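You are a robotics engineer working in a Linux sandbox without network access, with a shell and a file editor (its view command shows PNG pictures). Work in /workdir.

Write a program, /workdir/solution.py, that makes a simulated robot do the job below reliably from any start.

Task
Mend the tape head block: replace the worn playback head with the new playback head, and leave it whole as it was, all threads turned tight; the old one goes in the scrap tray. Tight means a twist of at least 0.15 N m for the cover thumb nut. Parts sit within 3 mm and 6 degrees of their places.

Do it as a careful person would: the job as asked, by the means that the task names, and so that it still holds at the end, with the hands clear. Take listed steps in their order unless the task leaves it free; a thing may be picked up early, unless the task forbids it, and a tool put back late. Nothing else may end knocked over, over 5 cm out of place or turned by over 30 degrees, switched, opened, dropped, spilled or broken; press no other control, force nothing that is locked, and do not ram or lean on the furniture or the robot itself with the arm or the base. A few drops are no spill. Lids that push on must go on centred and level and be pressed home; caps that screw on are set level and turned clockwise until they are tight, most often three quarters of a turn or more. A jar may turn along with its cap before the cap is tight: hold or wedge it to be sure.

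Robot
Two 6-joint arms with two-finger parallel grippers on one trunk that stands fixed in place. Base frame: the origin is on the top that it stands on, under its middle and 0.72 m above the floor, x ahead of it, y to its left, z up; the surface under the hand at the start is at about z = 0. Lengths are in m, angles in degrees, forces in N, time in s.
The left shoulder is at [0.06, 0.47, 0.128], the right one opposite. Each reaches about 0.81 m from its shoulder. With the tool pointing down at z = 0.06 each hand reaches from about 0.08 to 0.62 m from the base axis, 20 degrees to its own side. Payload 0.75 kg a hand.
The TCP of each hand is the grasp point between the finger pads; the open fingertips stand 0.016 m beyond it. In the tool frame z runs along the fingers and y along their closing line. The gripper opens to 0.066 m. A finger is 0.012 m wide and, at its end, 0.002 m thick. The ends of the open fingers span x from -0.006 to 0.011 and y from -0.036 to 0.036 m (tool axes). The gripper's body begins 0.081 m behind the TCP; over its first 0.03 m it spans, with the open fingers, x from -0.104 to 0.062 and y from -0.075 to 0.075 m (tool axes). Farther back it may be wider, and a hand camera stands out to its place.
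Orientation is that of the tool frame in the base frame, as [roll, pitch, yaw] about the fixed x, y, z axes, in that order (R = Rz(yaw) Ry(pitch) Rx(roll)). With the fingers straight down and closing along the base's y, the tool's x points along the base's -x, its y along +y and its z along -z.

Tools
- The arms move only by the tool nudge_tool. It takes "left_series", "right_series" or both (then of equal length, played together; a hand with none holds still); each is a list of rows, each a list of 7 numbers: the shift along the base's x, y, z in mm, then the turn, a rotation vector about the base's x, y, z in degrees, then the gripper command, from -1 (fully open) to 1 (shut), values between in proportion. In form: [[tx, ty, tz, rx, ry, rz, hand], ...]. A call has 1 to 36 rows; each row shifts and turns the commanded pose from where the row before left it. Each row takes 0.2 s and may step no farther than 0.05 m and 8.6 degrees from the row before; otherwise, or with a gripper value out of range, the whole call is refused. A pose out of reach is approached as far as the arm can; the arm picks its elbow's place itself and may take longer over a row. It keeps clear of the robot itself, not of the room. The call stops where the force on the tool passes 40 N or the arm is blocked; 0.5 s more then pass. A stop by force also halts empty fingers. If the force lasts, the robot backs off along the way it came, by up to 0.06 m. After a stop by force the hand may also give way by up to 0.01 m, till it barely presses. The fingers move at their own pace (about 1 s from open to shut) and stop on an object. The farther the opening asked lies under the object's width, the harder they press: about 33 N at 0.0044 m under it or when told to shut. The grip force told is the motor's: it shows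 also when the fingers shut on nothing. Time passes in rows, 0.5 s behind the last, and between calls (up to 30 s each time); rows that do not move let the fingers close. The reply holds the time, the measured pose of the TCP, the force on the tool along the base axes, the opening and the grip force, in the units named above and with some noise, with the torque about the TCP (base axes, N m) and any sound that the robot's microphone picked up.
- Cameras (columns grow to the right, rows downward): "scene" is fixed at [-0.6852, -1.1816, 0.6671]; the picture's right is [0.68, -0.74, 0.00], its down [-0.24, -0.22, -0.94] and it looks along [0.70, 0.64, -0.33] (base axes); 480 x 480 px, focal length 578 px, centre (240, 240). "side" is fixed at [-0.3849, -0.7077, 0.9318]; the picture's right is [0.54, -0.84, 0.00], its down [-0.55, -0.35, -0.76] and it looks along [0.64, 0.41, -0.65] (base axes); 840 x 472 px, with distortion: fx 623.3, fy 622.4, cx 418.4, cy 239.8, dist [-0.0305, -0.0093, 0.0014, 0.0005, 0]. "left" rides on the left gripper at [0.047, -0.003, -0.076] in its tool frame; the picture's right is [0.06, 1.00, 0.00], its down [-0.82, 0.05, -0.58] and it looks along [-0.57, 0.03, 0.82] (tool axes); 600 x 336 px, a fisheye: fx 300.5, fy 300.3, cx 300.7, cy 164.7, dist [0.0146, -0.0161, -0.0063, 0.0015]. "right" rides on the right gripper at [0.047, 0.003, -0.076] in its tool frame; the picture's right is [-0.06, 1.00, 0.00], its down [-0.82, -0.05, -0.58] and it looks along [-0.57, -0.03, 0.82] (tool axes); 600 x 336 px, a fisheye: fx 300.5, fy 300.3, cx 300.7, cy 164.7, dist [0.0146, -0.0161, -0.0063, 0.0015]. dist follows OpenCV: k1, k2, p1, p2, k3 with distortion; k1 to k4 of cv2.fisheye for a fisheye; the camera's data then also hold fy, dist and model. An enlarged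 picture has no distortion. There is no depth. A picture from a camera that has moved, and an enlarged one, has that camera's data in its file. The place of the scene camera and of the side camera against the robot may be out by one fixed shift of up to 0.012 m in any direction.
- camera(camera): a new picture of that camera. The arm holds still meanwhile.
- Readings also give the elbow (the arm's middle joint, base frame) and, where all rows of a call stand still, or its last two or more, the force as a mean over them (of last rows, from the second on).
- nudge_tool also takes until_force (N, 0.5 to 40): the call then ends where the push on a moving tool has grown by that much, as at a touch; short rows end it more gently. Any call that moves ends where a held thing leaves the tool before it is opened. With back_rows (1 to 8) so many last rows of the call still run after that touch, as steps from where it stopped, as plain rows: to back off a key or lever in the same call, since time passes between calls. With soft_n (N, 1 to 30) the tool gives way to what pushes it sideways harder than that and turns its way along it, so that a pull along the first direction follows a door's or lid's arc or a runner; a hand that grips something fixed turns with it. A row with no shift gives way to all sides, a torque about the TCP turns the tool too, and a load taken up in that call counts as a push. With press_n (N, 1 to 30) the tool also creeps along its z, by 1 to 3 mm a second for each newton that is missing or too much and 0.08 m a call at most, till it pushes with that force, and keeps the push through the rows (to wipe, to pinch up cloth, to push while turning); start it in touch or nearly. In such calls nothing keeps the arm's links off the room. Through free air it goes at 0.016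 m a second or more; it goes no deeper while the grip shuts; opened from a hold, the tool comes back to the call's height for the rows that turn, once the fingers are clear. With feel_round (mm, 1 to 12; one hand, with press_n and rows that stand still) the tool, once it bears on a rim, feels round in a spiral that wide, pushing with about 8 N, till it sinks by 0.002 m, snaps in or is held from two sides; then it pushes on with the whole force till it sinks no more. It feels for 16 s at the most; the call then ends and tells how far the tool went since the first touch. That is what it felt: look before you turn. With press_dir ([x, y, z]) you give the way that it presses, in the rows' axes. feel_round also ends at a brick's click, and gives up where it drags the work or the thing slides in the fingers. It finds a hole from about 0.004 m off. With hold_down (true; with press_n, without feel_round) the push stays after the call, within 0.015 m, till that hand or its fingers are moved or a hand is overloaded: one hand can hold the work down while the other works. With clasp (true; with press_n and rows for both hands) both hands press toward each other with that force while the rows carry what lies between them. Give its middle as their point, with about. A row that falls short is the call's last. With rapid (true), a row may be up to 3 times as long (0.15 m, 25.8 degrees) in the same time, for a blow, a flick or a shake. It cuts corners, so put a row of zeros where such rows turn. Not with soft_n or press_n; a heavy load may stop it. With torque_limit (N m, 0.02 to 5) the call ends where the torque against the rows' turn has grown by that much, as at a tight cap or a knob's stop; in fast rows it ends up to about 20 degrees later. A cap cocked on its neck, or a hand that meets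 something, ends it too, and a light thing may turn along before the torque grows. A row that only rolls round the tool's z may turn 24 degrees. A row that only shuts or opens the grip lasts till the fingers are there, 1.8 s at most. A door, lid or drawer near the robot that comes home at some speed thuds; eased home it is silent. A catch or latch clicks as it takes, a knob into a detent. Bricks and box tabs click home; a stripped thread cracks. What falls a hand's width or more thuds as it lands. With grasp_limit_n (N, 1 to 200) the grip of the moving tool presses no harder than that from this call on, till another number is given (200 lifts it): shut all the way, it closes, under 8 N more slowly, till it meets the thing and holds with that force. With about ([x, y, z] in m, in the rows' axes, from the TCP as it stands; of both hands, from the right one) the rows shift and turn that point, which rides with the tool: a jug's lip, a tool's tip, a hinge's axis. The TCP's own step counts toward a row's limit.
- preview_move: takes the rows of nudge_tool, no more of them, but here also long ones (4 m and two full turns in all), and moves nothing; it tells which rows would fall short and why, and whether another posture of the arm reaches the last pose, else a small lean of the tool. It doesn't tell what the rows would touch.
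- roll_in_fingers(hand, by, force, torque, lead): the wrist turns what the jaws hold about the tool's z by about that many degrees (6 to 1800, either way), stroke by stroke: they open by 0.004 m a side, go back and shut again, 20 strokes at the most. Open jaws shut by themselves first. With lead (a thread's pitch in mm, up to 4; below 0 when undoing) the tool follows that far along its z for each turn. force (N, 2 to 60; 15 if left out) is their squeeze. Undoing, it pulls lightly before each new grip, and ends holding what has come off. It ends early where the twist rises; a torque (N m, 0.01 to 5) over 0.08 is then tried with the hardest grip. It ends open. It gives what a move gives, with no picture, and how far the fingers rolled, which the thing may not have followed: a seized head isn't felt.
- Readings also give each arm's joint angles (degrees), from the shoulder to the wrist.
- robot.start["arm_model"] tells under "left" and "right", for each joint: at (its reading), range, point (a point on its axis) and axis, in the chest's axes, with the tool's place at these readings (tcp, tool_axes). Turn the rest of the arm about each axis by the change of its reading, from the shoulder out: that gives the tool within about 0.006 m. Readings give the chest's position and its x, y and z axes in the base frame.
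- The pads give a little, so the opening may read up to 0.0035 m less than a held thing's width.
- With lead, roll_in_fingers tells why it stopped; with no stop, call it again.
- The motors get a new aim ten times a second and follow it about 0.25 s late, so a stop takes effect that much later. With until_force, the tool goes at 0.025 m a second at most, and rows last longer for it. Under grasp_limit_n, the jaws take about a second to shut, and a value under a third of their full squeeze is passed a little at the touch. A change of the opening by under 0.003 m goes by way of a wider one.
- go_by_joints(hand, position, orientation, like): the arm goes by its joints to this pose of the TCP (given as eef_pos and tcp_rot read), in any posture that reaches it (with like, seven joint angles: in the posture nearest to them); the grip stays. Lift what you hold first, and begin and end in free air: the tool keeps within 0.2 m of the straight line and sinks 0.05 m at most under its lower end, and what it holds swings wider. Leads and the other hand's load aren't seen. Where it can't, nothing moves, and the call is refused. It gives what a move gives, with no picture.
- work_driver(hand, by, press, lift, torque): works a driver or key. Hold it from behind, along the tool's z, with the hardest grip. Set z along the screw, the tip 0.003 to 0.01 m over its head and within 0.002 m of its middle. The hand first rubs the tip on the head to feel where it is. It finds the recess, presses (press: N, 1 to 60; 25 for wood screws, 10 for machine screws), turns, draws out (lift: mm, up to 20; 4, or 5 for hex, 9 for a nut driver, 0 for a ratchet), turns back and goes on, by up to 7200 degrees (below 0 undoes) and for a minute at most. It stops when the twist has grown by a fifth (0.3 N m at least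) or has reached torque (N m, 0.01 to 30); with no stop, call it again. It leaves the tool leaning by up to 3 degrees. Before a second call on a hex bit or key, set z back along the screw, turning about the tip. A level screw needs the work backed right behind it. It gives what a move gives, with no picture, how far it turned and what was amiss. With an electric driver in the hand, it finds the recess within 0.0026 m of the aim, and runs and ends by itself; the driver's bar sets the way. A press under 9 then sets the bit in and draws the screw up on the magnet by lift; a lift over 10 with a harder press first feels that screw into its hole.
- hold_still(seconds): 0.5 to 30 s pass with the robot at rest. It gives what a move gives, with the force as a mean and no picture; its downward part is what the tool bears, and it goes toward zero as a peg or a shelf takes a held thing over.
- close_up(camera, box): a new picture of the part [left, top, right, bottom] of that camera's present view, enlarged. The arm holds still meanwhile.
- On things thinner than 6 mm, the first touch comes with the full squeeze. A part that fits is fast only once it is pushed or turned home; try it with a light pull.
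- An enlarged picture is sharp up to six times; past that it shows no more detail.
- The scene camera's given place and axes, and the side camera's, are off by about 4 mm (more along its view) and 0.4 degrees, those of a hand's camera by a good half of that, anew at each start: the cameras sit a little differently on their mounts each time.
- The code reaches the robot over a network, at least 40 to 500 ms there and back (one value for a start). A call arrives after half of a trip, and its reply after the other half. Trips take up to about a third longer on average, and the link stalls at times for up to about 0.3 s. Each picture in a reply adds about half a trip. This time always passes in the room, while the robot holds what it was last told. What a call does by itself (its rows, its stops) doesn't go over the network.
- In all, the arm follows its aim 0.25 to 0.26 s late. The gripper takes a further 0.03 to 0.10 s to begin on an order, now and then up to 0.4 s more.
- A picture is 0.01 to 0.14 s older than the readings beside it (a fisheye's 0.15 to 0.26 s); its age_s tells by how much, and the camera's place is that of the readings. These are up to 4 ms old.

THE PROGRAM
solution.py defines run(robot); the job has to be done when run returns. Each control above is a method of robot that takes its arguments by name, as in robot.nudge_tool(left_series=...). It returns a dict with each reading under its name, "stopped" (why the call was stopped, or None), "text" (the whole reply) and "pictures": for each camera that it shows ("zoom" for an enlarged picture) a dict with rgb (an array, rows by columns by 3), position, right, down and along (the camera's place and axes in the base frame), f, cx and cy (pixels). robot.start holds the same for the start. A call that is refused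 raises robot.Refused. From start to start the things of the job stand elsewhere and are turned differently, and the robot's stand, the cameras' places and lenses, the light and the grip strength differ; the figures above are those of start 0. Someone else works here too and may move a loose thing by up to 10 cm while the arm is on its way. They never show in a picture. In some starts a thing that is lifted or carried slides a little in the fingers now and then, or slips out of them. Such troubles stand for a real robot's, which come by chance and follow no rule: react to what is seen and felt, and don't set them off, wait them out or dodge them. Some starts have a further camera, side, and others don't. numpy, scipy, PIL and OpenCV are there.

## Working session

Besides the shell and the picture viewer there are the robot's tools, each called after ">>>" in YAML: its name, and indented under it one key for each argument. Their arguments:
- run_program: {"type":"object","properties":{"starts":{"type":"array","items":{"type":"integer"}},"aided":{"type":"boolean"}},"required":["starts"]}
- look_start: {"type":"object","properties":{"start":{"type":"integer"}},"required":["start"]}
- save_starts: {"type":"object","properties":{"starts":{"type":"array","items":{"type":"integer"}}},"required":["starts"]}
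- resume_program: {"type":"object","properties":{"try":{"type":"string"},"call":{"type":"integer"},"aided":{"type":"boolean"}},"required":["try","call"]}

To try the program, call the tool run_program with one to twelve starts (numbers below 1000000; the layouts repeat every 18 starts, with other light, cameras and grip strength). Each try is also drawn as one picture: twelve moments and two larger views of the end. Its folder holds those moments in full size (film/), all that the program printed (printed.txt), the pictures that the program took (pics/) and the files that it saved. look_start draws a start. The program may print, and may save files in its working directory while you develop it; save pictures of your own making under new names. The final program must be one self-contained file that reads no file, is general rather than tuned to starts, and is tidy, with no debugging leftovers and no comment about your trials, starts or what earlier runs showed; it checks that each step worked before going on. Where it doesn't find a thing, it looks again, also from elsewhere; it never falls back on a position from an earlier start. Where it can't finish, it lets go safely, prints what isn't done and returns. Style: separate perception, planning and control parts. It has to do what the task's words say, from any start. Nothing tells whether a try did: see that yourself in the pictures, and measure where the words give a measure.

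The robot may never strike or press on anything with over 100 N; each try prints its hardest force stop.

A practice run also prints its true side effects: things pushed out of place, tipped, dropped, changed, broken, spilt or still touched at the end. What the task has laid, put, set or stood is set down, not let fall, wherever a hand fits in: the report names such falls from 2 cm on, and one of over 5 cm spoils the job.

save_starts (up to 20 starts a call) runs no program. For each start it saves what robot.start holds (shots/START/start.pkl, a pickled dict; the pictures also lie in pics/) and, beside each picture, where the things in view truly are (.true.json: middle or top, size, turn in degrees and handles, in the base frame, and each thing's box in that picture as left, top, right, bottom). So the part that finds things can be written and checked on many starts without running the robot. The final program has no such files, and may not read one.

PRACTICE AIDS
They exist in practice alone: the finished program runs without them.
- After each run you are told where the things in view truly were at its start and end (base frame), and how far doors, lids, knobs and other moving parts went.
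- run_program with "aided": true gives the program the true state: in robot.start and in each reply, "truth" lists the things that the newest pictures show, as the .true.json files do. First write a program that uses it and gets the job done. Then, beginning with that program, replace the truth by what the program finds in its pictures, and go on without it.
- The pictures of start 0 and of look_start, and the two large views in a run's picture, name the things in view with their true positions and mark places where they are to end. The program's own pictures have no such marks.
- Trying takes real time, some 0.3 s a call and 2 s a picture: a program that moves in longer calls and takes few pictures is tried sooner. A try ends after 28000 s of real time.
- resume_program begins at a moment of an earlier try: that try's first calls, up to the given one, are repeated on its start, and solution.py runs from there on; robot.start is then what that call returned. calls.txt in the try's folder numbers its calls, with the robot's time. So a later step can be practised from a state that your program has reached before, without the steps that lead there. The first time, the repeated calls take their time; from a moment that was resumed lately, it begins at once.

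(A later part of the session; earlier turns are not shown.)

```bash
cd /workdir; cat dev/new/04_view.py dev/new/05_fit.py dev/new/06_kin.py
```

```text
# ======================================================================================================================
# Perception: pictures
# ======================================================================================================================

# Hue, its leeway and the least saturation of each colour, all taken against the colour of the table.
COLOURS = {'teal': (163, 22, 0.22), 'red': (-4, 14, 0.6), 'blue': (120, 22, 0.28), 'brass': (-70, 20, 0.35),
           'brown': (-20, 22, 0.18), 'wood': (-45, 20, 0.22)}


def ramp(value, low, high):
    return np.clip((value - low) / (high - low), 0, 1)


class View:
    """A picture with its camera."""

    def __init__(self, picture):
        rgb = picture['rgb'][:, :, :3].astype(np.float32)
        self.size = np.array(rgb.shape[1::-1])
        axes = np.column_stack([picture['right'], picture['down'], picture['along']])
        self.pose_as_read = frame(picture['position'], Rotation.from_matrix(axes).as_matrix())
        self.focal = np.array([picture['f'], picture.get('fy', picture['f'])])
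        self.centre = np.array([picture['cx'], picture['cy']]) - 0.5
        self.fisheye = np.asarray(picture['dist'], float) if picture.get('model') == 'fisheye' else None
        self.tone = cv2.GaussianBlur(np.sqrt(rgb + 8), (0, 0), 0.7)
        soft = cv2.GaussianBlur(rgb, (0, 0), 1.0) + 6
        self.chroma, self.light = np.log(soft[..., ::2] / soft[..., 1:2]), soft.mean(2)
        self.blocked = np.zeros(rgb.shape[:2], bool)

    def project(self, points):
        """The pixels of points given in the camera's frame."""
        if self.fisheye is None:
            plane = np.clip(points[..., :2] / np.maximum(points[..., 2:], 1e-4), -50, 50)
        else:
            radius = np.maximum(np.hypot(points[..., 0], points[..., 1]), 1e-9)
            angle = np.minimum(np.arctan2(radius, points[..., 2]), 1.45)
            plane = points[..., :2] * (angle * np.polyval([*self.fisheye[::-1], 1], angle ** 2) / radius)[..., None]
        return plane * self.focal + self.centre

    def block_fingers(self, tool_in_camera, gap):
        """Rules out the pixels that the fingers cover, and the dark corners of the lens."""
        mask = np.zeros(self.blocked.shape, np.uint8)
        for points in finger_points(gap):
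            points = apply(tool_in_camera, points)
            pixels = np.rint(np.clip(self.project(points[points[:, 2] > 0.004]), -4000, 4000)).astype(np.int32)
            cv2.fillConvexPoly(mask, cv2.convexHull(pixels), 1)
        self.blocked = ndimage.binary_dilation(mask, iterations=int(3 + self.focal[0] / 200))
        if self.fisheye is not None:
            rows, columns = np.indices(mask.shape)
            self.blocked |= np.hypot(columns - self.centre[0], rows - self.centre[1]) > self.focal[0]

    def shows(self, pixels, border=3):
        """Which pixels lie in the picture and clear of the fingers."""
        inside = np.all((pixels >= border) & (pixels <= self.size - 1 - border), -1)
        index = np.clip(np.rint(pixels), 0, self.size - 1).astype(int)
        return inside & ~self.blocked[index[..., 1], index[..., 0]]

    def outlines(self):
        """Where the picture has sharp edges away from the fingers; shadows have none."""
        detail = cv2.GaussianBlur(self.tone, (0, 0), 1.0) - cv2.GaussianBlur(self.tone, (0, 0), 3.5)
        return np.float32((np.abs(detail).max(2) > 0.35) & ~ndimage.binary_dilation(self.blocked, iterations=6))

    def likeness(self, colour, table):
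        """How well each pixel matches a colour, from 0 to 1, given the chroma and brightness of the table."""
        chroma = self.chroma - table[:2].astype(np.float32)
        saturation, light = np.linalg.norm(chroma, axis=2), self.light / np.float32(table[2])
        if colour == 'table':
            return ramp(saturation, 0.1, 0.05) * ramp(light, 0.25, 0.35)
        if colour is None:
            contrast = np.abs(np.log(light / cv2.GaussianBlur(light, (0, 0), 12)))
            return np.maximum(ramp(saturation, 0.06, 0.12), ramp(contrast, 0.2, 0.4))
        hue, leeway, least = COLOURS[colour]
        miss = np.abs(wrap(np.degrees(np.arctan2(chroma[..., 1], chroma[..., 0])) - hue))
        return ramp(miss, 1.5 * leeway, leeway) * ramp(saturation, 0.7 * least, 1.2 * least)


def sample(image, pixels):
    pixels = pixels.astype(np.float32)
    return cv2.remap(image, pixels[..., 0], pixels[..., 1], cv2.INTER_LINEAR, borderMode=cv2.BORDER_REPLICATE)
# ======================================================================================================================
# Perception: fitting models to pictures
# ======================================================================================================================

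def clarity(strength):
    """How sure an edge of this strength is, from 0 to 1."""
    return strength ** 2 / (strength ** 2 + 0.25 ** 2)


class Trace:
    """The edges of a shape as a view would show them, with the shape at a pose in the camera's frame."""

    def __init__(self, view, shape, pose, screens=()):
        edges = shape.edges_seen_from(inv(pose)[:3, 3])
        points = apply(pose, edges[:, :3])
        keep = (points[:, 2] > 0.01) & view.shows(view.project(points))
        for screen, screen_pose in screens:
            back = inv(screen_pose)
            keep[keep] = ~screen.hides(back[:3, 3], apply(back, points[keep]), margin=0.0)
        edges, points = edges[keep], points[keep]
        self.view, self.pixels = view, view.project(points)
        along = view.project(points + 1e-4 * edges[:, 3:6] @ pose[:3, :3].T) - self.pixels
        self.along = unit(along)
        self.across = self.along[:, ::-1] * [1, -1]
        self.weights = edges[:, 13] * np.minimum(np.linalg.norm(along, axis=1) * shape.spacing / 1e-4 / 5.0, 1.0)
        slope = np.stack([np.sum((view.project(points + 1e-5 * axis) - self.pixels) * self.across, 1) / 1e-5
                          for axis in pose[:3, :3].T], 1)
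        self.slopes = np.hstack([slope, np.cross(edges[:, :3], slope)])

    def contrast(self, reach):
        """The strength of edges at whole pixels across each edge point, from -reach to reach."""
        lines = self.pixels[:, None] + np.arange(-reach - 1, reach + 2)[:, None] * self.across[:, None]
        taps = [sample(self.view.tone, lines + k * self.along[:, None]) for k in (-2, 0, 2)]
        profile = sum(taps) / 3
        across = np.linalg.norm(profile[:, 2:] - profile[:, :-2], axis=2) / 2
        along = np.linalg.norm(taps[2] - taps[0], axis=2)[:, 1:-1] / 4
        return np.maximum(across - along, 0) * self.view.shows(lines[:, 1:-1], 1)

    def match(self, tolerance):
        """For each edge point the offset to the likeliest edge in the picture, and the trust in it."""
        reach = int(np.ceil(2.5 * tolerance)) + 2
        strength = self.contrast(reach)
        left, middle, right = strength[:, :-2], strength[:, 1:-1], strength[:, 2:]
        peak = (middle > left) & (middle >= right)
        offsets = np.arange(1 - reach, reach) + peak * (left - right) / np.minimum(left + right - 2 * middle, -1e-6) / 2
        odds = peak * clarity(middle) * np.exp(-0.5 * (offsets / tolerance) ** 2)
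        best = (np.arange(len(odds)), odds.argmax(1))
        return offsets[best], odds[best] ** 2 / (odds.sum(1) + 1e-6)


@dataclass
class Fit:
    """A pose, its covariance in its own frame, and the share of the shape's edges that the picture bears out."""
    pose: np.ndarray
    covariance: np.ndarray
    support: float = 0.0
    length: float = 0.0

    @property
    def evidence(self):
        return (self.support - 0.35) * self.length


def refine(view, shape, guess, prior, screens, start, tolerances=(5, 3.5, 2.5, 1.8, 1.2, 1.0, 1.0)):
    """Draws the shape's edges onto those in the picture, held to a guess by a prior covariance."""
    pose, stiffness = start, np.linalg.inv(prior)
    for tolerance in tolerances:
        trace = Trace(view, shape, pose, screens)
        if trace.weights.sum() < 6:
            return Fit(guess, prior)
        offsets, trust = trace.match(tolerance)
        pull, step = untwist(inv(pose) @ guess), np.zeros(6)
        for _ in range(3):
            misfit = (offsets - trace.slopes @ step) / tolerance
            weights = trust * trace.weights / (1 + misfit ** 2) / (4 * tolerance ** 2)
            information = trace.slopes.T @ (trace.slopes * weights[:, None]) + stiffness
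            step = np.linalg.solve(information, trace.slopes.T @ (weights * offsets) + stiffness @ pull)
        pose = pose @ twist(step)
    return Fit(pose, np.linalg.inv(information), np.average(trust, weights=trace.weights), trace.weights.sum())


def search(view, shape, guess, prior, screens=()):
    """Fits a shape near a guess. Blur changes a thing's apparent size, so the distance that this gives is doubted."""
    eye = inv(guess)[:3, 3]
    along_sight = np.append(eye, [0, 0, 0]) * 1.5 * np.linalg.norm(eye) / view.focal[0] / np.ptp(shape.edges[:, :2])
    doubt = np.outer(along_sight, along_sight)
    fit = comb(view, shape, guess, prior + doubt, screens)
    return Fit(fit.pose, fit.covariance + 2 * doubt, fit.support, fit.length)


def comb(view, shape, guess, prior, screens):
    """Looks through the spread of the prior, from coarse to fine, and refines the best poses found there."""
    trace = Trace(view, shape, guess, screens)
    if trace.weights.sum() < 6:
        return Fit(guess, prior)
    root = np.linalg.cholesky(prior)
    slopes = trace.slopes @ root
    wander = np.sqrt(np.average(np.sum(slopes ** 2, 1), weights=trace.weights))
    if wander < 2.0:
        return refine(view, shape, guess, prior, screens, guess, (3, 2, 1.4, 1.0, 1.0))
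    reach = int(min(3.5 * wander, 120)) + 4
    chosen = np.arange(0, len(slopes), max(1, len(slopes) // 350))
    clear = clarity(trace.contrast(reach)[chosen])
    clear = np.maximum(clear - cv2.blur(clear, (21, 1)), 0).astype(np.float32)
    slopes, weights = slopes[chosen], trace.weights[chosen] / trace.weights[chosen].sum()
    gram = slopes.T @ (slopes * weights[:, None])
    random = np.random.default_rng(0)
    pool, blur = random.normal(size=(4000, 6)) * 1.2, max(wander / 4, 1.5)
    while True:
        field = cv2.GaussianBlur(clear, (0, 0), sigmaX=blur, sigmaY=1e-3) * blur
        index = np.clip(np.rint(pool @ slopes.T).astype(int) + reach, 0, 2 * reach)
        scores = field[np.arange(len(field)), index] @ weights - 0.002 * np.sum(pool ** 2, 1)
        rest, best = pool[np.argsort(-scores)[:600]], []
        while len(rest) and len(best) < 12:
            best.append(rest[0])
            rest = rest[np.sum((rest - rest[0]) @ gram * (rest - rest[0]), 1) > max(blur, 2.5) ** 2]
        if blur <= 1.5:
            break
        jitter = np.linalg.cholesky(np.linalg.inv(gram * 3 / blur ** 2 + np.eye(6)))
        pool = np.vstack([best] + [centre + random.normal(size=(200, 6)) @ jitter.T for centre in best])
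        blur = max(blur / 1.6, 1.5)
    fits = [refine(view, shape, guess, prior, screens, guess @ twist(root @ draw)) for draw in best[:3]]
    return max(fits, key=lambda fit: fit.support)


class Sweep:
    """Slides a thing, lying in various ways, over a level square and scores its edges and colour at every place."""
    DIRECTIONS = 12

    def __init__(self, look, thing, centre, radius, allowed):
        """The last argument tells for points on the square whether the thing could lie there."""
        self.view, self.camera, self.shape, self.centre = look, look.camera, thing.shape, centre
        extent = np.linalg.norm(self.shape.corners, axis=1).max()
        pixel = np.linalg.norm(self.camera[:3, 3] - centre) / look.focal[0]
        self.cell = max(min(extent / 30, 3 * MM), 2 * pixel)
        self.reach, self.border = int(radius / self.cell), int(extent / self.cell) + 2
        self.tone = cv2.GaussianBlur(look.tone, (0, 0), 0.35 * self.cell / pixel)
        self.colour = look.colour(thing.colour)
        self.allowed = allowed(self.grid(self.reach, 0))
        self.layers = {}

    def grid(self, reach, level):
        steps = np.arange(-reach, reach + 1) * self.cell
        return self.centre + plane_grid(steps, steps, level * self.cell)

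    def layer(self, level):
        """What speaks for an edge in each direction, and last for the colour, in a plane above the square."""
        if level not in self.layers:
            pixels = self.view.project(apply(inv(self.camera), self.grid(self.reach + self.border, level)))
            down, right = np.gradient(sample(self.tone, pixels), axis=(0, 1))
            maps = []
            for angle in np.arange(self.DIRECTIONS) * np.pi / self.DIRECTIONS:
                across, along = (np.linalg.norm(down * np.float32(a) + right * np.float32(b), axis=2)
                                 for a, b in ((-np.sin(angle), np.cos(angle)), (np.cos(angle), np.sin(angle))))
                clear = clarity(np.maximum(across - 1.5 * along, 0) / 2)
                maps.append(clear - 0.6 * cv2.blur(clear, (9, 9)) - 0.15)
            maps.append(sample(self.colour, pixels) - 0.35)
            self.layers[level] = np.array(maps) * self.view.shows(pixels)
        return self.layers[level]

    def best_place(self, lie):
        """The highest score of the thing lying as in a pose about the origin, and its pose where it has that score."""
        eye = self.camera[:3, 3] - self.centre
        edges = self.shape.edges_seen_from(apply(inv(lie), eye))
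        paint, areas = self.shape.paint_seen_from(apply(inv(lie), eye))
        stride = 1 + len(edges) // 140
        points, tangents = apply(lie, edges[::stride, :3]), edges[::stride, 3:6] @ lie[:3, :3].T
        tangents -= (points - eye) * tangents[:, 2:] / (points - eye)[:, 2:]
        kinds = np.rint(np.arctan2(tangents[:, 1], tangents[:, 0]) / np.pi * self.DIRECTIONS) % self.DIRECTIONS
        weights = edges[::stride, 13] * stride * np.minimum(np.linalg.norm(tangents, axis=1), 1) * self.shape.spacing
        cells = np.rint(np.vstack([points, apply(lie, paint)]) / self.cell).astype(int) + [self.border, self.border, 0]
        kinds = np.concatenate([kinds, np.full(len(paint), -1)]).astype(int)
        weights = np.concatenate([weights, areas / (8 * self.cell)]).astype(np.float32)
        scores, size = np.where(self.allowed, 0, -1).astype(np.float32), len(self.allowed)
        for (x, y, level), kind, weight in zip(cells.tolist(), kinds, weights):
            scores += weight * self.layer(level)[kind, x:x + size, y:y + size]
        best = np.array(np.unravel_index(scores.argmax(), scores.shape))
        return scores.max(), frame(self.centre) @ flat(*(best - self.reach) * self.cell) @ lie

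    def best_places(self, lies):
        scores, poses = zip(*map(self.best_place, lies))
        return np.array(scores), poses


def fit_colour(looks, colour, probes, centre):
    """The pose near a centre, however tilted, in which a thing's probes best agree with its colour in all the looks.

    Gives the agreement, up to 1, and the pose.
    """
    masks = [cv2.GaussianBlur(look.colour(colour), (0, 0), 2.5) - 0.5 for look in looks]
    random = np.random.default_rng(0)
    pool = np.append(centre, [0, 0, 0]) + random.normal(size=(12000, 6)) * [0.035, 0.035, 0.025, 30, 12, 180]
    for share in 0.75 ** np.arange(12):
        pool[:, 2] = np.abs(pool[:, 2])
        axes = Rotation.from_euler('xyz', pool[:, 3:], degrees=True).as_matrix()
        points = probes[:, :3] @ axes.transpose(0, 2, 1) + pool[:, None, :3]
        scores = np.mean([np.prod(look.at(mask, points), 0) @ probes[:, 3] for look, mask in zip(looks, masks)], 0)
        best, pose = pool[np.argsort(-scores)[:60]], frame(pool[scores.argmax(), :3], axes[scores.argmax()])
        jitter = share * random.normal(size=(50, 60, 6)) * [0.012, 0.012, 0.012, 15, 6, 8]
        pool = np.vstack([best, *(best + jitter)])
    return scores.max(), pose
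# ======================================================================================================================
# Perception: where the arms and the things are
# ======================================================================================================================

def tool_reading(reply, side):
    return frame(reply[side + '_eef_pos'], Rotation.from_euler('xyz', reply[side + '_tcp_rot'], True).as_matrix())


class Chain:
    """The kinematics of an arm with a waist, a shoulder, an elbow and a wrist whose three axes meet."""
    AXES = np.eye(3)[[2, 1, 1, 2, 1, 2]]

    def __init__(self, model, chest):
        rest, self.limits, points, axes = (np.delete(model[key], 2, 0) for key in ('at', 'range', 'point', 'axis'))
        self.shoulder = points[1] + chest
        self.upper, self.fore, self.hand = np.linalg.norm(np.diff([*points[[1, 2, 4]], model['tcp']], axis=0), axis=1)
        upper = points[2] - points[1]
        self.crook = np.degrees(np.arctan2(upper @ np.cross(axes[1], UP), upper[2])) - rest[1]
        self.links = np.outer([0, self.upper, self.fore, 0, 0, self.hand], UP)
        self.links[1] = rot((0, self.crook, 0)) @ self.links[1]

    def joints(self, angles):
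        """The tool's pose, and a point on each joint's axis and its direction."""
        point, turned, points, axes = self.shoulder, np.eye(3), [], []
        for axis, angle, link in zip(self.AXES, angles, self.links):
            points.append(point)
            axes.append(turned @ axis)
            turned = turned @ rot(axis * angle)
            point = point + turned @ link
        return frame(point, turned), np.array(points), np.array(axes)

    def forward(self, angles):
        return self.joints(angles)[0]

    def jacobian(self, angles):
        """The tool's step, in its own frame, for a radian of each joint."""
        tool, points, axes = self.joints(angles)
        return np.hstack([np.cross(axes, tool[:3, 3] - points) @ tool[:3, :3], axes @ tool[:3, :3]]).T

    def wrist(self, poses):
        """The middle of the wrist, from the shoulder."""
        return poses[..., :3, 3] - self.hand * poses[..., :3, 2] - self.shoulder

    def span(self, bend):
        """The distance from shoulder to wrist with the elbow bent that far."""
        return np.sqrt(self.upper ** 2 + self.fore ** 2 + 2 * self.upper * self.fore * np.cos(np.radians(bend)))

    def inverse(self, poses):
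        """The joint angles, elbow up, of one pose or many; the arm is stretched toward a pose out of reach."""
        x, y, z = np.moveaxis(self.wrist(poses), -1, 0)
        waist = np.arctan2(y, x)
        cosine = (x * x + y * y + z * z - self.upper ** 2 - self.fore ** 2) / (2 * self.upper * self.fore)
        bend = np.arccos(np.clip(cosine, -1, 1))
        upper = np.arctan2(np.hypot(x, y), z) - np.arctan2(np.sin(bend), self.upper / self.fore + np.cos(bend))
        rows = [poses[..., k, :3] for k in range(3)]
        for angle, (a, b) in ((waist, (0, 1)), (upper + bend, (2, 0))):
            cos, sin = np.cos(angle)[..., None], np.sin(angle)[..., None]
            rows[a], rows[b] = cos * rows[a] + sin * rows[b], cos * rows[b] - sin * rows[a]
        wrist = (np.arctan2(rows[1][..., 2], rows[0][..., 2]), np.arccos(np.clip(rows[2][..., 2], -1, 1)),
                 np.arctan2(rows[2][..., 1], -rows[2][..., 0]))
        return np.degrees(np.stack([waist, upper, bend, *wrist], -1)) + [0, -self.crook, self.crook, 0, 0, 0]

    def forearm(self, poses):
        """Points along the middle of the forearm for each of many poses."""
        waist, lean = np.radians(self.inverse(poses)[:, :2] + [0, self.crook]).T
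        elbow = np.column_stack([np.sin(lean) * np.cos(waist), np.sin(lean) * np.sin(waist), np.cos(lean)])
        return self.shoulder + np.linspace(self.upper * elbow, self.wrist(poses), 9, axis=1)

    def leeway(self, angles):
        """How far each joint is from the end of its range, a straight elbow or wrist counting as an end."""
        lows = np.maximum(self.limits[:, 0], [-180, -180, self.crook + 3, -180, 3, -180])
        return np.minimum(angles - lows, self.limits[:, 1] - angles)
```

```bash
cd /workdir; cat dev/new/07_world.py dev/new/08_things.py dev/new/09_terrain.py
```

```text
class World:
    """A Kalman filter over the errors of the arms and cameras and the poses of the things."""

    def __init__(self):
        self.values, self.slots = {}, {}
        self.covariance = np.zeros((0, 0))

    def __getitem__(self, name):
        return self.values[name]

    def declare(self, name, value, covariance):
        """Takes in a pose or a vector, forgetting what was known of it."""
        if name not in self.slots:
            self.slots[name] = slice(len(self.covariance), len(self.covariance) + len(covariance))
            self.covariance = np.pad(self.covariance, (0, len(covariance)))
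        slot = self.slots[name]
        self.values[name] = value
        self.covariance[slot, :] = self.covariance[:, slot] = 0
        self.covariance[slot, slot] = covariance

    def loosen(self, name, covariance):
        self.covariance[self.slots[name], self.slots[name]] += covariance

    def _matrix(self, slopes):
        matrix = np.zeros((6, len(self.covariance)))
        for name, slope in slopes.items():
            matrix[:, self.slots[name]] += slope
        return matrix

    def expect(self, model):
        """The pose that the model of a measurement predicts, and its covariance."""
        pose, slopes = model(self.values)
        matrix = self._matrix(slopes)
        return pose, matrix @ self.covariance @ matrix.T

    def learn(self, model, fit):
        """Takes in a measured pose."""
        values, change = self.values, np.zeros(len(self.covariance))
        noise = fit.covariance + spread(0.1, 0.03)
        for _ in range(3):
            pose, slopes = model(values)
            matrix = self._matrix(slopes)
            gain = np.linalg.solve(matrix @ self.covariance @ matrix.T + noise, matrix @ self.covariance).T
            change = gain @ (untwist(inv(pose) @ fit.pose) + matrix @ change)
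            values = {name: value @ twist(change[self.slots[name]]) if value.ndim == 2
                      else value + change[self.slots[name]] for name, value in self.values.items()}
        rest = np.eye(len(change)) - gain @ matrix
        self.values, self.covariance = values, rest @ self.covariance @ rest.T + gain @ noise @ gain.T


class Limb:
    """Where an arm and its camera truly are, given what the motors read."""

    def __init__(self, side, start, world):
        self.side, self.world = side, world
        self.chain = Chain(start['arm_model'][side], np.array(start['chest position']))
        self.joints, self.mount = side + ' joints', side + ' mount'
        self.table_colour, self.learnt_at = None, None
        mount = inv(tool_reading(start, side)) @ View(start['pictures'][side]).pose_as_read
        world.declare(self.mount, mount, spread(2.2, 0.25))
        world.declare(self.joints, np.zeros(8), np.diag(np.radians([2, 2, 2, 2, 2, 2, 4, 4]) ** 2))

    def levers(self, angles):
        """The lever of the hand's weight about each joint."""
        tool, points, axes = self.chain.joints(angles)
        return np.sum(np.cross(tool[:3, 3] - 0.09 * tool[:3, 2] - points, -UP) * axes, 1)

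    def error_slopes(self, angles):
        """How each joint's error grows with its offset and with the give of shoulder and elbow under weight."""
        return np.hstack([np.eye(6), np.diag(self.levers(angles))[:, 1:3]])

    def true_angles(self, angles, values=None):
        return angles + np.degrees(self.error_slopes(angles) @ (values or self.world.values)[self.joints])

    def readings_for(self, true):
        """What the motors read when the joints truly stand at these angles."""
        angles = true
        for _ in range(3):
            angles = angles + true - self.true_angles(angles)
        return angles

    def tool(self, angles):
        return self.chain.forward(self.true_angles(angles))

    def moved_to(self, angles):
        """Trusts the joints' errors less, the farther the joints have gone since these were last measured."""
        if self.learnt_at is not None:
            travel = np.append(np.abs(angles - self.learnt_at), [0, 0])
            self.world.loosen(self.joints, np.diag(np.radians(0.008) ** 2 * travel))
        self.learnt_at = angles

    def sight_of(self, name, angles):
        """The model of a thing's pose in the camera's frame."""
        def model(values):
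            true = self.true_angles(angles, values)
            in_tool = inv(self.chain.forward(true)) @ values[name]
            in_camera = inv(values[self.mount]) @ in_tool
            joints = -adjoint(inv(in_tool)) @ self.chain.jacobian(true) @ self.error_slopes(angles)
            return in_camera, {name: np.eye(6), self.mount: -adjoint(inv(in_camera)), self.joints: joints}
        return model

    def sight_of_held(self, name):
        """The same for a thing whose pose is kept in the tool's frame."""
        def model(values):
            in_camera = inv(values[self.mount]) @ values[name]
            return in_camera, {name: np.eye(6), self.mount: -adjoint(inv(in_camera))}
        return model

    def sight_of_fingers(self, values):
        return inv(values[self.mount]), {self.mount: -adjoint(values[self.mount])}


class Look(View):
    """A picture from a hand's camera, with the readings of its arm."""

    def __init__(self, picture, limb, angles, gap):
        super().__init__(picture)
        self.limb, self.angles, self.gap = limb, angles, gap
        self.block_fingers(inv(limb.world[limb.mount]), gap)

    @property
    def camera(self):
        return self.limb.tool(self.angles) @ self.limb.world[self.limb.mount]

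    def colour(self, name):
        return self.likeness(name, self.limb.table_colour)

    def at(self, image, points):
        """The image's values at a grid of points in the room, and which of these points the picture shows."""
        pixels = self.project(apply(inv(self.camera), points))
        return sample(image, pixels), self.shows(pixels)

    def colour_share(self, thing, pose):
        """How much of a thing's coloured faces has its colour here, with the thing at a pose in the camera's frame."""
        points, areas = thing.shape.paint_seen_from(inv(pose)[:3, 3])
        pixels = self.project(apply(pose, points))[None]
        areas = areas * self.shows(pixels)[0]
        return sample(self.colour(thing.colour), pixels)[0] @ areas / areas.sum() if areas.any() else 0.0


def commonest_colour(looks):
    """The chroma and brightness that fill most of the working area in these pictures: those of the table."""
    area = plane_grid(np.arange(0.1, 0.4, 0.01), np.arange(-0.35, 0.35, 0.01), 0.0)
    samples = [look.at(np.dstack([look.chroma, look.light]), area) for look in looks]
    colours = np.vstack([values[shown] for values, shown in samples])
    near = np.linalg.norm((colours - np.median(colours, 0))[:, :2], axis=1) < 0.08
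    return np.median(colours[near] if near.any() else colours, 0)
PADS = flat(3 * MM, 0, 12.5 * MM)  # where the fingers bear on a part, in the tool's frame


@dataclass(eq=False)
class Grip:
    """The tool's pose in a part's frame, how wide the part is there, and how poor a hold that makes."""
    pose: np.ndarray
    width: float
    cost: float = 0.0

    @property
    def from_above(self):
        return self.pose[2, 2] < -0.95


def grips(heights, widths, leans):
    """Grips round a point on a part's axis, at the first height from straight above and else at the second.

    The widths give the part's width and a cost for each heading of the hand.
    """
    return [Grip(hand_pose([0, 0, heights[lean != 0] * MM], heading, lean) @ inv(PADS), width * MM, cost)
            for heading, (width, cost) in widths.items() for lean in leans]


def cover_holds(y, z, roll, width):
    """The hand's two poses at a point of the cover's cross-section, rolled that far from above about its length."""
    point = frame((0, y * MM, z * MM), rot((roll, 0, 0)))
    return [Grip(point @ hand_pose((0, 0, 0), heading) @ inv(PADS), width * MM) for heading in (0, 180)]


def hand_pose(position, heading, lean=0.0):
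    """The tool pointing down, its camera looking along the heading; a lean tips the fingers that way."""
    return frame(position, rot((0, 0, heading)) @ rot((0, -lean, 0)) @ np.diag([-1.0, 1.0, -1.0]))


class Thing:
    """Something on the table; its pose is kept in the world's filter under its name."""

    def __init__(self, name, shape, colour, rests=(((0, 0, 0), 360),)):
        """Each rest is a turn that lays the thing on one of its faces, and the yaw after which it then looks alike."""
        self.name, self.shape, self.colour = name, shape, colour
        self.state, self.last_seen = 'lost', None
        self.rests = []
        for turn, period in rests:
            corners = shape.corners @ rot(turn).T
            low, high = corners.min(0), corners.max(0)
            self.rests.append((frame(-np.append((low + high)[:2] / 2, low[2] * any(turn)), rot(turn)), period))

    @property
    def size(self):
        return np.ptp(self.shape.corners, axis=0)

    @property
    def middle(self):
        return self.shape.corners.min(0) + self.size / 2

    def lowest(self, pose):
        return apply(pose, self.shape.corners)[:, 2].min()

    def lies(self):
        """The poses about the origin that a picture can tell apart; of two alike, the one nearer to the last."""
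        step = np.clip(np.degrees(8 * MM / self.size.max()), 4, 10)
        last = 0 if self.last_seen is None else np.degrees(np.arctan2(self.last_seen[1, 0], self.last_seen[0, 0]))
        return [flat(0, 0, 0, last + yaw) @ rest for rest, period in self.rests
                for yaw in np.arange(-period / 2, period / 2, step)]


class Part(Thing):
    """A thing that the hands move. It is seated on the block, loose on the table, held or lost."""

    def __init__(self, name, shape, colour, rests, holds, seat, depth):
        """The depth is how far above its seat the part first meets the block."""
        super().__init__(name, shape, colour, rests)
        self.grips, self.seat, self.depth = holds, flat(*np.array(seat) * MM), depth * MM
        self.state, self.offset = 'seated', np.eye(4)

    @property
    def rise(self):
        """How far above its seat the part is while it is on the block."""
        return self.offset[2, 3]


class Bench:
    """The things of the job and what is known of them."""

    def __init__(self):
        self.world = World()
        any_face = [(turn, 360) for turn in ((0, 0, 0), (90, 0, 0), (-90, 0, 0), (0, 90, 0), (0, -90, 0), (180, 0, 0))]
        leans = (0, 25, -25, 40, -40, 90, -90, 140, -140, 180)
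        head_grips = grips((18.5, 22.5), {90: (21, 0), -90: (21, 0), 0: (21, 2), 180: (21, 2)}, leans)
        self.worn, self.new = (Part(name, head_shape(), colour, any_face, head_grips, (PLAY, 0, 19), 7)
                               for name, colour in (('worn head', 'brown'), ('new head', 'blue')))
        self.new.state = 'lost'
        shield_grips = grips((27.5, 31.5), {90: (30, 0), -90: (30, 0), 0: (30, 2), 180: (30, 2)}, leans)
        self.shield = Part('hum shield', shield_shape(), 'brass', any_face, shield_grips, (PLAY, 0, 17), 34)
        cover_grips = grips((8.5, 10.5), {0: (15, 0), 180: (15, 0)}, (0, 25, -25))
        cover_grips += cover_holds(0, 8, 180, 47.7) + cover_holds(14, 2, -90, 4) + cover_holds(-14, 2, 90, 4)
        cover_rests = [((0, 0, 0), 180), ((180, 0, 0), 180), ((35, 0, 0), 360)]
        self.cover = Part('cover', cover_shape(), 'teal', cover_rests, cover_grips, (0, 0, 58), 16)
        nut_grips = grips((6, 7.7), {heading: (20.5, 0) for heading in range(0, 360, 30)}, (0, 40, -40, 140, -140))
        nut_rests = [((0, 0, 0), 1), ((90, 0, 0), 360), ((180, 0, 0), 1)]
        self.nuts = [Part(name, nut_shape(), None, nut_rests, nut_grips, (x, 0, 62), 12)
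                     for name, x in zip(('first nut', 'second nut'), STUDS)]
        self.parts = [self.worn, self.new, self.shield, self.cover, *self.nuts]
        self.tray = Thing('scrap tray', tray_shape(), 'red', [((0, 0, 0), 180)])
        self.plate = plate_shape()
        self.block = Thing('head block', self.plate, 'teal')
        self.rebuild()

    def rebuild(self):
        """Makes the block's shape that of the plate with the parts that are on it now."""
        self.block.shape = self.block_without(None)

    def block_without(self, absent):
        shape = Shape(self.plate.spacing / MM).add(self.plate, np.eye(4))
        for part in self.parts:
            if part.state == 'seated' and part is not absent:
                shape.add(part.shape, part.seat @ part.offset, painted=part is self.cover)
        return shape

    def mark(self, thing, state, offset=np.eye(4)):
        thing.state, thing.offset = state, offset
        self.rebuild()

    def lose(self, thing, pose):
        """Notes that a thing has to be looked for, and where it was last."""
        thing.last_seen = pose
        self.mark(thing, 'lost')

    def pose(self, thing):
        if thing.state == 'seated':
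            return self.world[self.block.name] @ thing.seat @ thing.offset
        return self.world[thing.name]

    def standing(self):
        """The things whose places on the table are known."""
        return [thing for thing in (self.block, self.tray, *self.parts) if thing.state == 'loose']

    def in_way_of(self, part):
        """The loose parts that one may have struck between where it was last and where it lies."""
        ends = [pose[:2, 3] for pose in (part.last_seen, self.pose(part)) if pose is not None]
        return [other for other in self.parts if other is not part and other.state == 'loose'
                and np.linalg.norm(ends - self.pose(other)[:2, 3], axis=1).min() < part.size.max() / 2 + 0.04]
class Terrain:
    """Maps of the table top: where it is bare, and how high things may stand on it."""
    CELL = 4 * MM
    TALL = 0.27  # the height allowed for a bright thing that is not known
    ORIGIN = np.array([-0.24, -0.8])
    POINTS = plane_grid(ORIGIN[0] + CELL * np.arange(270), ORIGIN[1] + CELL * np.arange(401), 0.0)

    def __init__(self, bench, shoulders):
        self.bench = bench
        self.robot = np.where(self.distance_to((0, 0)) < 0.04, 1.0, 0.0)
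        for shoulder in shoulders:
            self.robot[self.distance_to(shoulder) < 0.06] = 0.2
        self.bare, self.explained = np.zeros((2, *self.robot.shape), bool)
        self.ceiling, self.to_wall = np.zeros(self.robot.shape), np.ones(self.robot.shape)

    def distance_to(self, point):
        return np.linalg.norm(self.POINTS[..., :2] - point[:2], axis=2)

    def distances(self, mask):
        """How far each cell lies from the nearest one in the mask."""
        return ndimage.distance_transform_edt(~mask) * self.CELL

    def closed(self, mask, radius):
        """The mask with the gaps filled that a disc of this radius does not fit into."""
        return self.distances(self.distances(mask) > radius) > radius

    def cells(self, points):
        """The indices of the cells under the points."""
        return tuple(np.clip(np.rint((points[..., k] - self.ORIGIN[k]) / self.CELL), 0, size - 1).astype(np.int32)
                     for k, size in enumerate(self.robot.shape))

    def chart(self, looks):
        """Sorts the cells by their colours into bare table, flat things, dark surroundings and what may be tall."""
        table, low, bright, seen = np.zeros((4, *self.robot.shape), bool)
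        for look in looks:
            layers = [look.colour('table'), look.colour('red') + look.colour('wood'),
                      look.light / np.float32(1.4 * look.limb.table_colour[2])]
            values, shown = look.at(np.dstack(layers), self.POINTS)
            seen |= shown
            for mask, value in zip((table, low, bright), np.moveaxis(values, 2, 0)):
                mask |= ndimage.binary_opening(shown & (value > 0.5), np.ones((3, 3)))
        patches, _ = ndimage.label(ndimage.binary_opening(table, np.ones((5, 5))))
        self.bare = patches == 1 + np.bincount(patches.ravel(), minlength=2)[1:].argmax()
        low = ndimage.binary_fill_holes(self.distances(low) < 0.01)
        tall = self.closed(bright & ~self.bare & ~low | ~seen & (self.POINTS[..., 0] > 0.3), 0.05)
        self.ceiling = np.select([self.bare, low, tall], [0.0, 0.02, self.TALL], 0.08)
        self._find_walls()

    def _find_walls(self):
        """Takes each broad patch that may be tall for a wall."""
        tall = ndimage.binary_fill_holes(self.ceiling >= self.TALL) & ~self.explained
        walls = tall & (self.distances(self.distances(~tall) > 0.035) < 0.055)
        self.to_wall = self.distances(walls) - self.distances(~walls)

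    def clearance(self, points):
        """How far the points lie from the walls; below zero inside them."""
        return np.maximum(self.to_wall[self.cells(points)], points[..., 2] - self.TALL)

    def relief(self, things):
        """The heights of some things whose places are known."""
        heights = np.zeros(self.robot.shape)
        for thing in things:
            for *_, corners in thing.shape.solids:
                corners = apply(self.bench.pose(thing), corners)
                outline = cv2.convexHull(np.column_stack(self.cells(corners)[::-1]))
                heights = np.maximum(heights, cv2.fillConvexPoly(0 * heights, outline, corners[:, 2].max()))
        return heights

    def explain(self, thing):
        """Puts down to a thing that has been found whatever the pictures showed around it."""
        self.explained |= self.distances(self.relief([thing]) > 0) < 0.015 + thing.size[2] / 2
        self._find_walls()

    def occupy(self, point):
        """Notes that something lies here."""
        self.bare &= self.distance_to(point) > 0.03

    def known(self, without=()):
        """The heights of the things of the job."""
        return self.relief([thing for thing in self.bench.standing() if thing not in without])

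    def feared(self):
        """The heights of all else, taking it to rise steeply from its rim."""
        depth = self.distances(self.bare | self.explained)
        return np.minimum(self.ceiling, 0.02 + 4 * depth) * (depth > 0)

    def skyline(self):
        """The heights that a moving hand has to stay above."""
        heights = np.maximum.reduce([self.known(), self.feared(), self.TALL * (self.to_wall < 0.015)])
        return np.maximum(ndimage.maximum_filter(heights, 7), 0.02)

    def room(self, without=()):
        """How far each cell lies from anything that is not bare table."""
        return self.distances(~self.bare | (self.robot + self.known(without) > 0))

    def leads(self, thing, looks):
        """The places, likeliest first, where the pictures show a patch of the thing's size, at best of its colour."""
        points = self.POINTS + UP * thing.size[2] * 0.7
        allowed = (self.distances(self.closed(self.bare, 0.09)) < 0.015) & (self.known([thing]) < 0.02)
        allowed = allowed * (self.distances(self.robot > 0) > 0.055)
        if thing is not self.bench.block:
            allowed = allowed * ramp(self.to_wall, 0.01, 0.05)
        size = np.sqrt(thing.size[0] * thing.size[1]) / self.CELL
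        scores = np.zeros(self.robot.shape)
        for look in looks:
            likeness = 0.2 * look.colour(None) * (1 - look.colour('wood')) + 0.8 * look.colour(thing.colour)
            likeness, shown = look.at(cv2.GaussianBlur(likeness, (0, 0), 1.5), points)
            inner, outer = (ndimage.gaussian_filter(likeness * shown, size * share) for share in (0.25, 0.8))
            scores = np.maximum(scores, (inner - 2 * outer) * allowed)
        peaks = (scores == ndimage.maximum_filter(scores, int(size) + 15)) & (scores > 0.02)
        return points[peaks][np.argsort(-scores[peaks])]
```

```bash
cd /workdir; cat dev/new/10_plan.py
```

```text
# ======================================================================================================================
# Planning
# ======================================================================================================================

def hand_points(gap):
    """Points on the outside of the hand, in the tool's frame."""
    fingers = np.unique(np.vstack(list(finger_points(gap, FINGER_PIECES[:1], 3))).round(5), axis=0)
    ring = circle(2, sides=20)
    body = ring * np.where(ring[:, :1] < 0, [104, 75], [62, 75])
    rest = [at_height(body * share, -81) for share in (0.4, 0.7, 1)]
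    rest += [at_height(body, -111), at_height(ring[::2] * 60, -160), at_height(ring[::2] * 50, -220)]
    return np.vstack([fingers, np.vstack(rest) * MM])


def outline_points(shape):
    return np.vstack([shape.corners, shape.edges[::6, :3]])


def carried(poses, points):
    """The points as each of many poses carries them."""
    poses = np.asarray(poses, np.float32)
    return points.astype(np.float32) @ poses[:, :3, :3].transpose(0, 2, 1) + poses[:, None, :3, 3]


def excess(value, scale):
    """A cost that sets in where the value passes zero."""
    return (np.maximum(value, 0) / scale) ** 2


def within_reach(chain, pose, radius=np.inf):
    """The pose, moved toward the shoulder if the wrist would lie beyond the radius or stretch the arm."""
    wrist = chain.wrist(pose)
    radius = min(radius, np.sqrt(max(chain.span(15) ** 2 - wrist[2] ** 2, 0.01)))
    return flat(*wrist[:2] * min(0.0, radius / np.linalg.norm(wrist[:2]) - 1)) @ pose


def joint_line(chain, vias):
    """Joint angles in small steps along straight lines through the given ones."""
    track = [vias[0]]
    for start, end in zip(vias, vias[1:]):
        distance, angle = apart(chain.forward(start), chain.forward(end))
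        count = int(max(distance / 0.012, angle / 5, np.abs(end - start).max() / 5)) + 1
        track += list(np.linspace(start, end, count + 1)[1:])
    return np.array(track)


def paced(chain, track):
    """Joint angles along a track at the pace of the rows, slower up and down than across."""
    poses = [chain.forward(angles) for angles in track]
    steps = [max(np.linalg.norm((b - a)[:3, 3] / [0.036, 0.036, 0.02]), apart(a, b)[1] / 7.5, 1e-6)
             for a, b in zip(poses, poses[1:])]
    clock = np.cumsum([0] + steps)
    times = np.linspace(0, clock[-1], int(clock[-1]) + 2)[1:]
    return np.column_stack([np.interp(times, clock, joint) for joint in np.transpose(track)])


@dataclass
class Goals:
    """Poses for a part, what each of them costs, and whether they lie on the block."""
    poses: np.ndarray
    costs: np.ndarray
    on_block: bool = False


@dataclass
class Move:
    """The next carry of a part: by which arm and grip, to which pose, and whether that is a goal or a halt."""
    limb: Limb
    grip: Grip
    pose: np.ndarray
    final: bool


class Planner:
    """Chooses arms, grips, places, viewpoints and routes by their cost in reach and nearness to things."""
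    HANDLING = 8.0  # the cost of setting a part down and taking it up again
    CARRYING = 5.0  # the cost of a metre

    def __init__(self, bench, terrain, limbs):
        self.bench, self.terrain, self.limbs = bench, terrain, limbs
        self.failures = []

    def maps(self, without=()):
        return ndimage.maximum_filter(self.terrain.known(without), 3) + self.terrain.robot, self.terrain.feared()

    @staticmethod
    def strain(limb, tools):
        """The cost of the arm's postures for the tool's poses; infinite out of reach."""
        angles = limb.chain.inverse(tools)
        leeway = limb.chain.leeway(angles)
        cost = excess([20, 15, 32, 20, 25, 25] - leeway, 10).sum(-1) + excess(75 - angles[..., 2], 20)
        return np.where(leeway.min(-1) < 7, np.inf, cost + (angles[..., 3] / 60) ** 2 + (angles[..., 5] / 200) ** 2)

    @staticmethod
    def crowding(limb, points):
        """The cost of bringing the hand's points near the trunk or the shoulder."""
        trunk, shoulder = (np.linalg.norm(points[..., :2] - centre, axis=2).min(1)
                           for centre in (0, limb.chain.shoulder[:2]))
        return excess(0.065 - trunk, 0.012) + excess(0.125 - shoulder, 0.016)

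    def walls(self, limb, tools, points, margin):
        """The cost of bringing the hand's points or the forearm near a wall."""
        hand, forearm = (self.terrain.clearance(cloud).min(1) for cloud in (points, limb.chain.forearm(tools)))
        gap = np.minimum(hand, forearm - 0.04) - 2 * margin
        return np.where(gap < -0.02, np.inf, excess(0.035 - gap, 0.015))

    def effort(self, limb, tools, gap, maps, margin=5 * MM):
        """The cost of the tool's poses; infinite where the arm cannot take them or the hand would hit something."""
        costs = self.strain(limb, tools)
        chosen = np.isfinite(costs)
        points = carried(tools[chosen], hand_points(gap))
        cells = self.terrain.cells(points)
        known, feared = ((layer[cells] - points[..., 2]).max(1) for layer in maps)
        costs[chosen] += np.where(known > 0, np.inf, excess(known + margin, margin) + excess(feared + 0.02, 0.025))
        costs[chosen] += self.crowding(limb, points) + self.walls(limb, tools[chosen], points, margin)
        for side, failed in self.failures:
            if side == limb.side:
                miss = np.sum(((tools - failed)[:, :3] / [0.6, 0.6, 0.6, 0.08]) ** 2, (1, 2))
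                costs += 5 * np.exp(-miss)
        return costs

    def handling(self, part, poses, options, on_block):
        """The cost of taking up or setting down the part at each of the poses with each arm and grip."""
        maps = self.maps([part, self.bench.block] if on_block else [part])
        costs = np.full((len(poses), len(options)), np.inf)
        for column, (limb, grip) in enumerate(options):
            tools = poses @ grip.pose
            chosen = (np.abs(tools[:, 2, 1]) < 0.8) & (tools[:, 2, 2] < -0.55)
            if chosen.any() and (not on_block or grip.from_above and grip.cost < 1):
                tools = tools[chosen]
                clear = raised(tools, part.depth + 0.02) if on_block else drawn_back(tools, 0.04)
                costs[chosen, column] = (self.effort(limb, tools, grip.width + 0.014, maps) + self.strain(limb, clear)
                                         + 4 * (1 + tools[:, 2, 2]) + grip.cost / 2)
        return costs

    def sites(self, part, rests):
        """Poses in which the part can lie on bare table."""
        room = self.terrain.room([part])
        spots = self.terrain.POINTS[::9, ::9][room[::9, ::9] > 0.035]
        reach = np.min([np.linalg.norm((spots - limb.chain.shoulder)[:, :2], axis=1) for limb in self.limbs], 0)
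        lies = [flat(0, 0, 0, yaw) @ rest for rest, _ in rests for yaw in range(0, 360, 30)]
        poses = np.array([frame(spot) for spot in spots[reach < 0.58]]).reshape(-1, 1, 4, 4) @ lies
        poses = poses.reshape(-1, 4, 4)
        clearance = room[self.terrain.cells(carried(poses, outline_points(part.shape)[::3]))].min(1)
        fits = clearance > 0.02
        return Goals(poses[fits], excess(0.06 - clearance[fits], 0.015))

    def aside(self, part):
        """Places for a part until it is needed again, off the ground that both arms reach and from the new head."""
        sites = self.sites(part, part.rests[:1])
        spots = sites.poses[:, :3, 3]
        farther = np.max([np.linalg.norm((spots - limb.chain.shoulder)[:, :2], axis=1) for limb in self.limbs], 0)
        costs = sites.costs + np.minimum(excess(0.7 - farther, 0.08), 2.0)
        if self.bench.new.state == 'loose':
            costs += excess(0.16 - np.linalg.norm(spots - self.bench.pose(self.bench.new)[:3, 3], axis=1), 0.04)
        return Goals(sites.poses, costs)

    def in_tray(self, part):
        tray = self.bench.pose(self.bench.tray)
        offsets = [(x, y, yaw) for x in (-0.02, 0, 0.02) for y in (-0.012, 0, 0.012) for yaw in range(0, 360, 30)]
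        poses = [tray @ flat(x, y, 4 * MM, yaw) for x, y, yaw in offsets]
        return Goals(np.array(poses), np.array([np.hypot(x, y) / 0.02 for x, y, _ in offsets]))

    def on_seat(self, part):
        seat = self.bench.pose(self.bench.block) @ part.seat
        poses = [seat @ flat(0, 0, 0, yaw) for yaw in (range(0, 360, 15) if part in self.bench.nuts else [0])]
        return Goals(np.array(poses), np.zeros(len(poses)), on_block=True)

    def options(self, holds):
        return [(limb, grip) for limb in self.limbs for grip in holds]

    def pinching(self, cover, poses):
        """The cost of taking the cover by a long edge at each of the poses."""
        pinches = [grip for grip in cover.grips if abs(grip.pose[1, 2]) > 0.9]
        return self.handling(cover, poses, self.options(pinches), False).min(1)

    def for_rocking(self, cover):
        """Places where the cover can lie on its handle, and be rocked and pinched."""
        sites = self.sites(cover, cover.rests[1:2])
        return Goals(sites.poses, sites.costs + self.pinching(cover, sites.poses @ cover_rocked(1)))

    def rocking(self, cover):
        """The arm and the tool's pose that rock the cover on its handle: level if it is not, else fit for a pinch."""
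        pose = self.bench.pose(cover)
        if abs(pose[2, 1]) > 0.35:
            side, cost = np.sign(pose[2, 1]), 0.0
        else:
            cost, side = min((self.pinching(cover, (pose @ cover_rocked(side))[None])[0], side) for side in (-1, 1))
        options = self.options(cover_holds(side * 19, -7, 180, 0))
        costs = self.handling(cover, pose[None], options, False)[0] + cost
        return options[costs.argmin()] if costs.min() < 2 * self.HANDLING else None

    def next_move(self, part, source, goals, hold=None):
        """The first carry of the cheapest way to a goal, with up to two halts for a new grip or the other arm."""
        options = self.options(part.grips) + ([hold] if hold else [])
        if hold:
            take = np.append(np.full(len(options) - 1, np.inf), 0.0)
        else:
            take = self.handling(part, source[None], options, part.state == 'seated')[0]

        def way(start, ends):
            walls = excess(0.16 - self.terrain.clearance(np.linspace(start[:3, 3], ends[:, :3, 3], 8)), 0.015).mean(0)
            return (self.CARRYING + walls) * np.linalg.norm(ends[:, :2, 3] - start[:2, 3], axis=1)

        def best(costs, poses, final):
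            row, column = np.unravel_index(costs.argmin(), costs.shape)
            return costs[row, column], Move(*options[column], poses[row], final)

        if not len(goals.poses):
            raise Trouble(f'there is no room for the {part.name}')
        arrive = self.handling(part, goals.poses, options, goals.on_block) + goals.costs[:, None]
        choices = [best(take + arrive + way(source, goals.poses)[:, None], goals.poses, True)]
        for rests, enough in ((part.rests[:1], 2 * self.HANDLING), (part.rests[:5], 4 * self.HANDLING)):
            sites = self.sites(part, rests) if min(cost for cost, _ in choices) > enough else None
            if sites is None or not len(sites.poses):
                continue
            use, halt = self.handling(part, sites.poses, options, False), sites.costs + self.HANDLING
            onward = (use + arrive.min(0)).min(1) + way(goals.poses[arrive.min(1).argmin()], sites.poses)
            onward = np.minimum(onward, (use + (use + (halt + onward)[:, None]).min(0)).min(1))
            choices.append(best(take + use + (halt + onward + way(source, sites.poses))[:, None], sites.poses, False))
        cost, move = min(choices, key=lambda choice: choice[0])
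        if not np.isfinite(cost):
            raise Trouble(f'no arm can take the {part.name} to its place')
        return move

    def turning(self, nut, turn):
        """The arm, and the tool's pose in the nut's frame, from which it best rolls by the turn about the nut."""
        starts = np.array([hand_pose([0, 0, 21 * MM], heading) for heading in range(0, 360, 10)])
        maps, choices = self.maps([self.bench.block]), []
        for limb in self.limbs:
            tools = self.bench.pose(nut) @ starts
            costs = np.mean([self.effort(limb, tools @ flat(0, 0, 0, roll), 0.03, maps) for roll in
                             np.linspace(0, turn, 12)], 0) + self.strain(limb, raised(tools, 0.035))
            choices.append((costs.min(), limb, starts[costs.argmin()]))
        cost, limb, start = min(choices, key=lambda choice: choice[0])
        if not np.isfinite(cost):
            raise Trouble(f'no arm can turn the {nut.name}')
        return limb, start

    def viewpoint(self, spot, distance, taken, postures):
        """An arm and a pose from which its camera sees the spot, from another side than in the looks taken.

        The postures give, for each arm that may be used, its joint angles and the cost of using it.
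        """
        ray, camera = np.array([-0.37, 0, 0.93]), np.array([0.047, 0, -0.076])
        ways = np.array([(heading, lean, share) for heading in range(0, 360, 20) for lean in (-25, -10, 5, 20, 35)
                         for share in (1, 1.25, 1.6)])
        tools = np.array([hand_pose(spot, heading, lean) @ frame(-camera - share * distance * ray)
                          for heading, lean, share in ways])
        costs = ((ways[:, 1] - 5) / 20) ** 2 + 8 * (ways[:, 2] - 1)
        for look in taken:
            costs += 8 * np.exp(-np.sum((tools[:, :3, :3] @ ray - unit(spot - look.camera[:3, 3])) ** 2, 1) / 0.5 ** 2)
        maps, choices = self.maps(), []
        for limb, (angles, toll) in postures.items():
            travel = np.abs(limb.chain.inverse(tools) - angles).max(1) / 120
            total = costs + toll + travel + self.effort(limb, tools, 0.066, maps, margin=0.02)
            choices.append((total.min(), limb, tools[total.argmin()]))
        cost, limb, tool = min(choices, key=lambda choice: choice[0])
        if not np.isfinite(cost):
            raise OutOfSight(f'no camera can be brought over {np.round(spot, 2)}')
        return limb, tool

    def route(self, limb, start, goal, points):
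        """True joint angles, one set a row, that take the points on the tool low but clear over all things."""
        chain, terrain = limb.chain, self.terrain
        heights = terrain.skyline()
        ends = [chain.inverse(start), chain.inverse(goal)]
        choices = []
        for radius in (np.inf, 0.42, 0.28, 0.2):
            inner = [chain.inverse(within_reach(chain, pose, radius)) for pose in (start, goal)]
            poses = np.array([chain.forward(angles) for angles in joint_line(chain, [ends[0], *inner, ends[1]])])
            cloud = carried(poses, points)
            needed = poses[:, 2, 3] + np.maximum((heights[terrain.cells(cloud)] - cloud[..., 2]).max(1) + 0.015, 0)
            needed = ndimage.maximum_filter1d(needed, 7)
            poses[:, 2, 3] = np.minimum(np.maximum.accumulate(needed), np.maximum.accumulate(needed[::-1])[::-1])
            reached = np.array([within_reach(chain, pose) for pose in poses])
            over = chain.inverse(reached)
            track = np.vstack([joint_line(chain, [ends[0], over[0]]), over, joint_line(chain, [over[-1], ends[1]])])
            cloud = carried(reached, points)
            brushes = np.any(np.maximum(terrain.robot, heights)[terrain.cells(cloud)] > cloud[..., 2], 1).sum()
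            track = paced(chain, track)
            choices.append((len(track) + 5 * brushes + 50 * np.any(chain.leeway(track) < 0), track))
        return min(choices, key=lambda choice: choice[0])[1]
```

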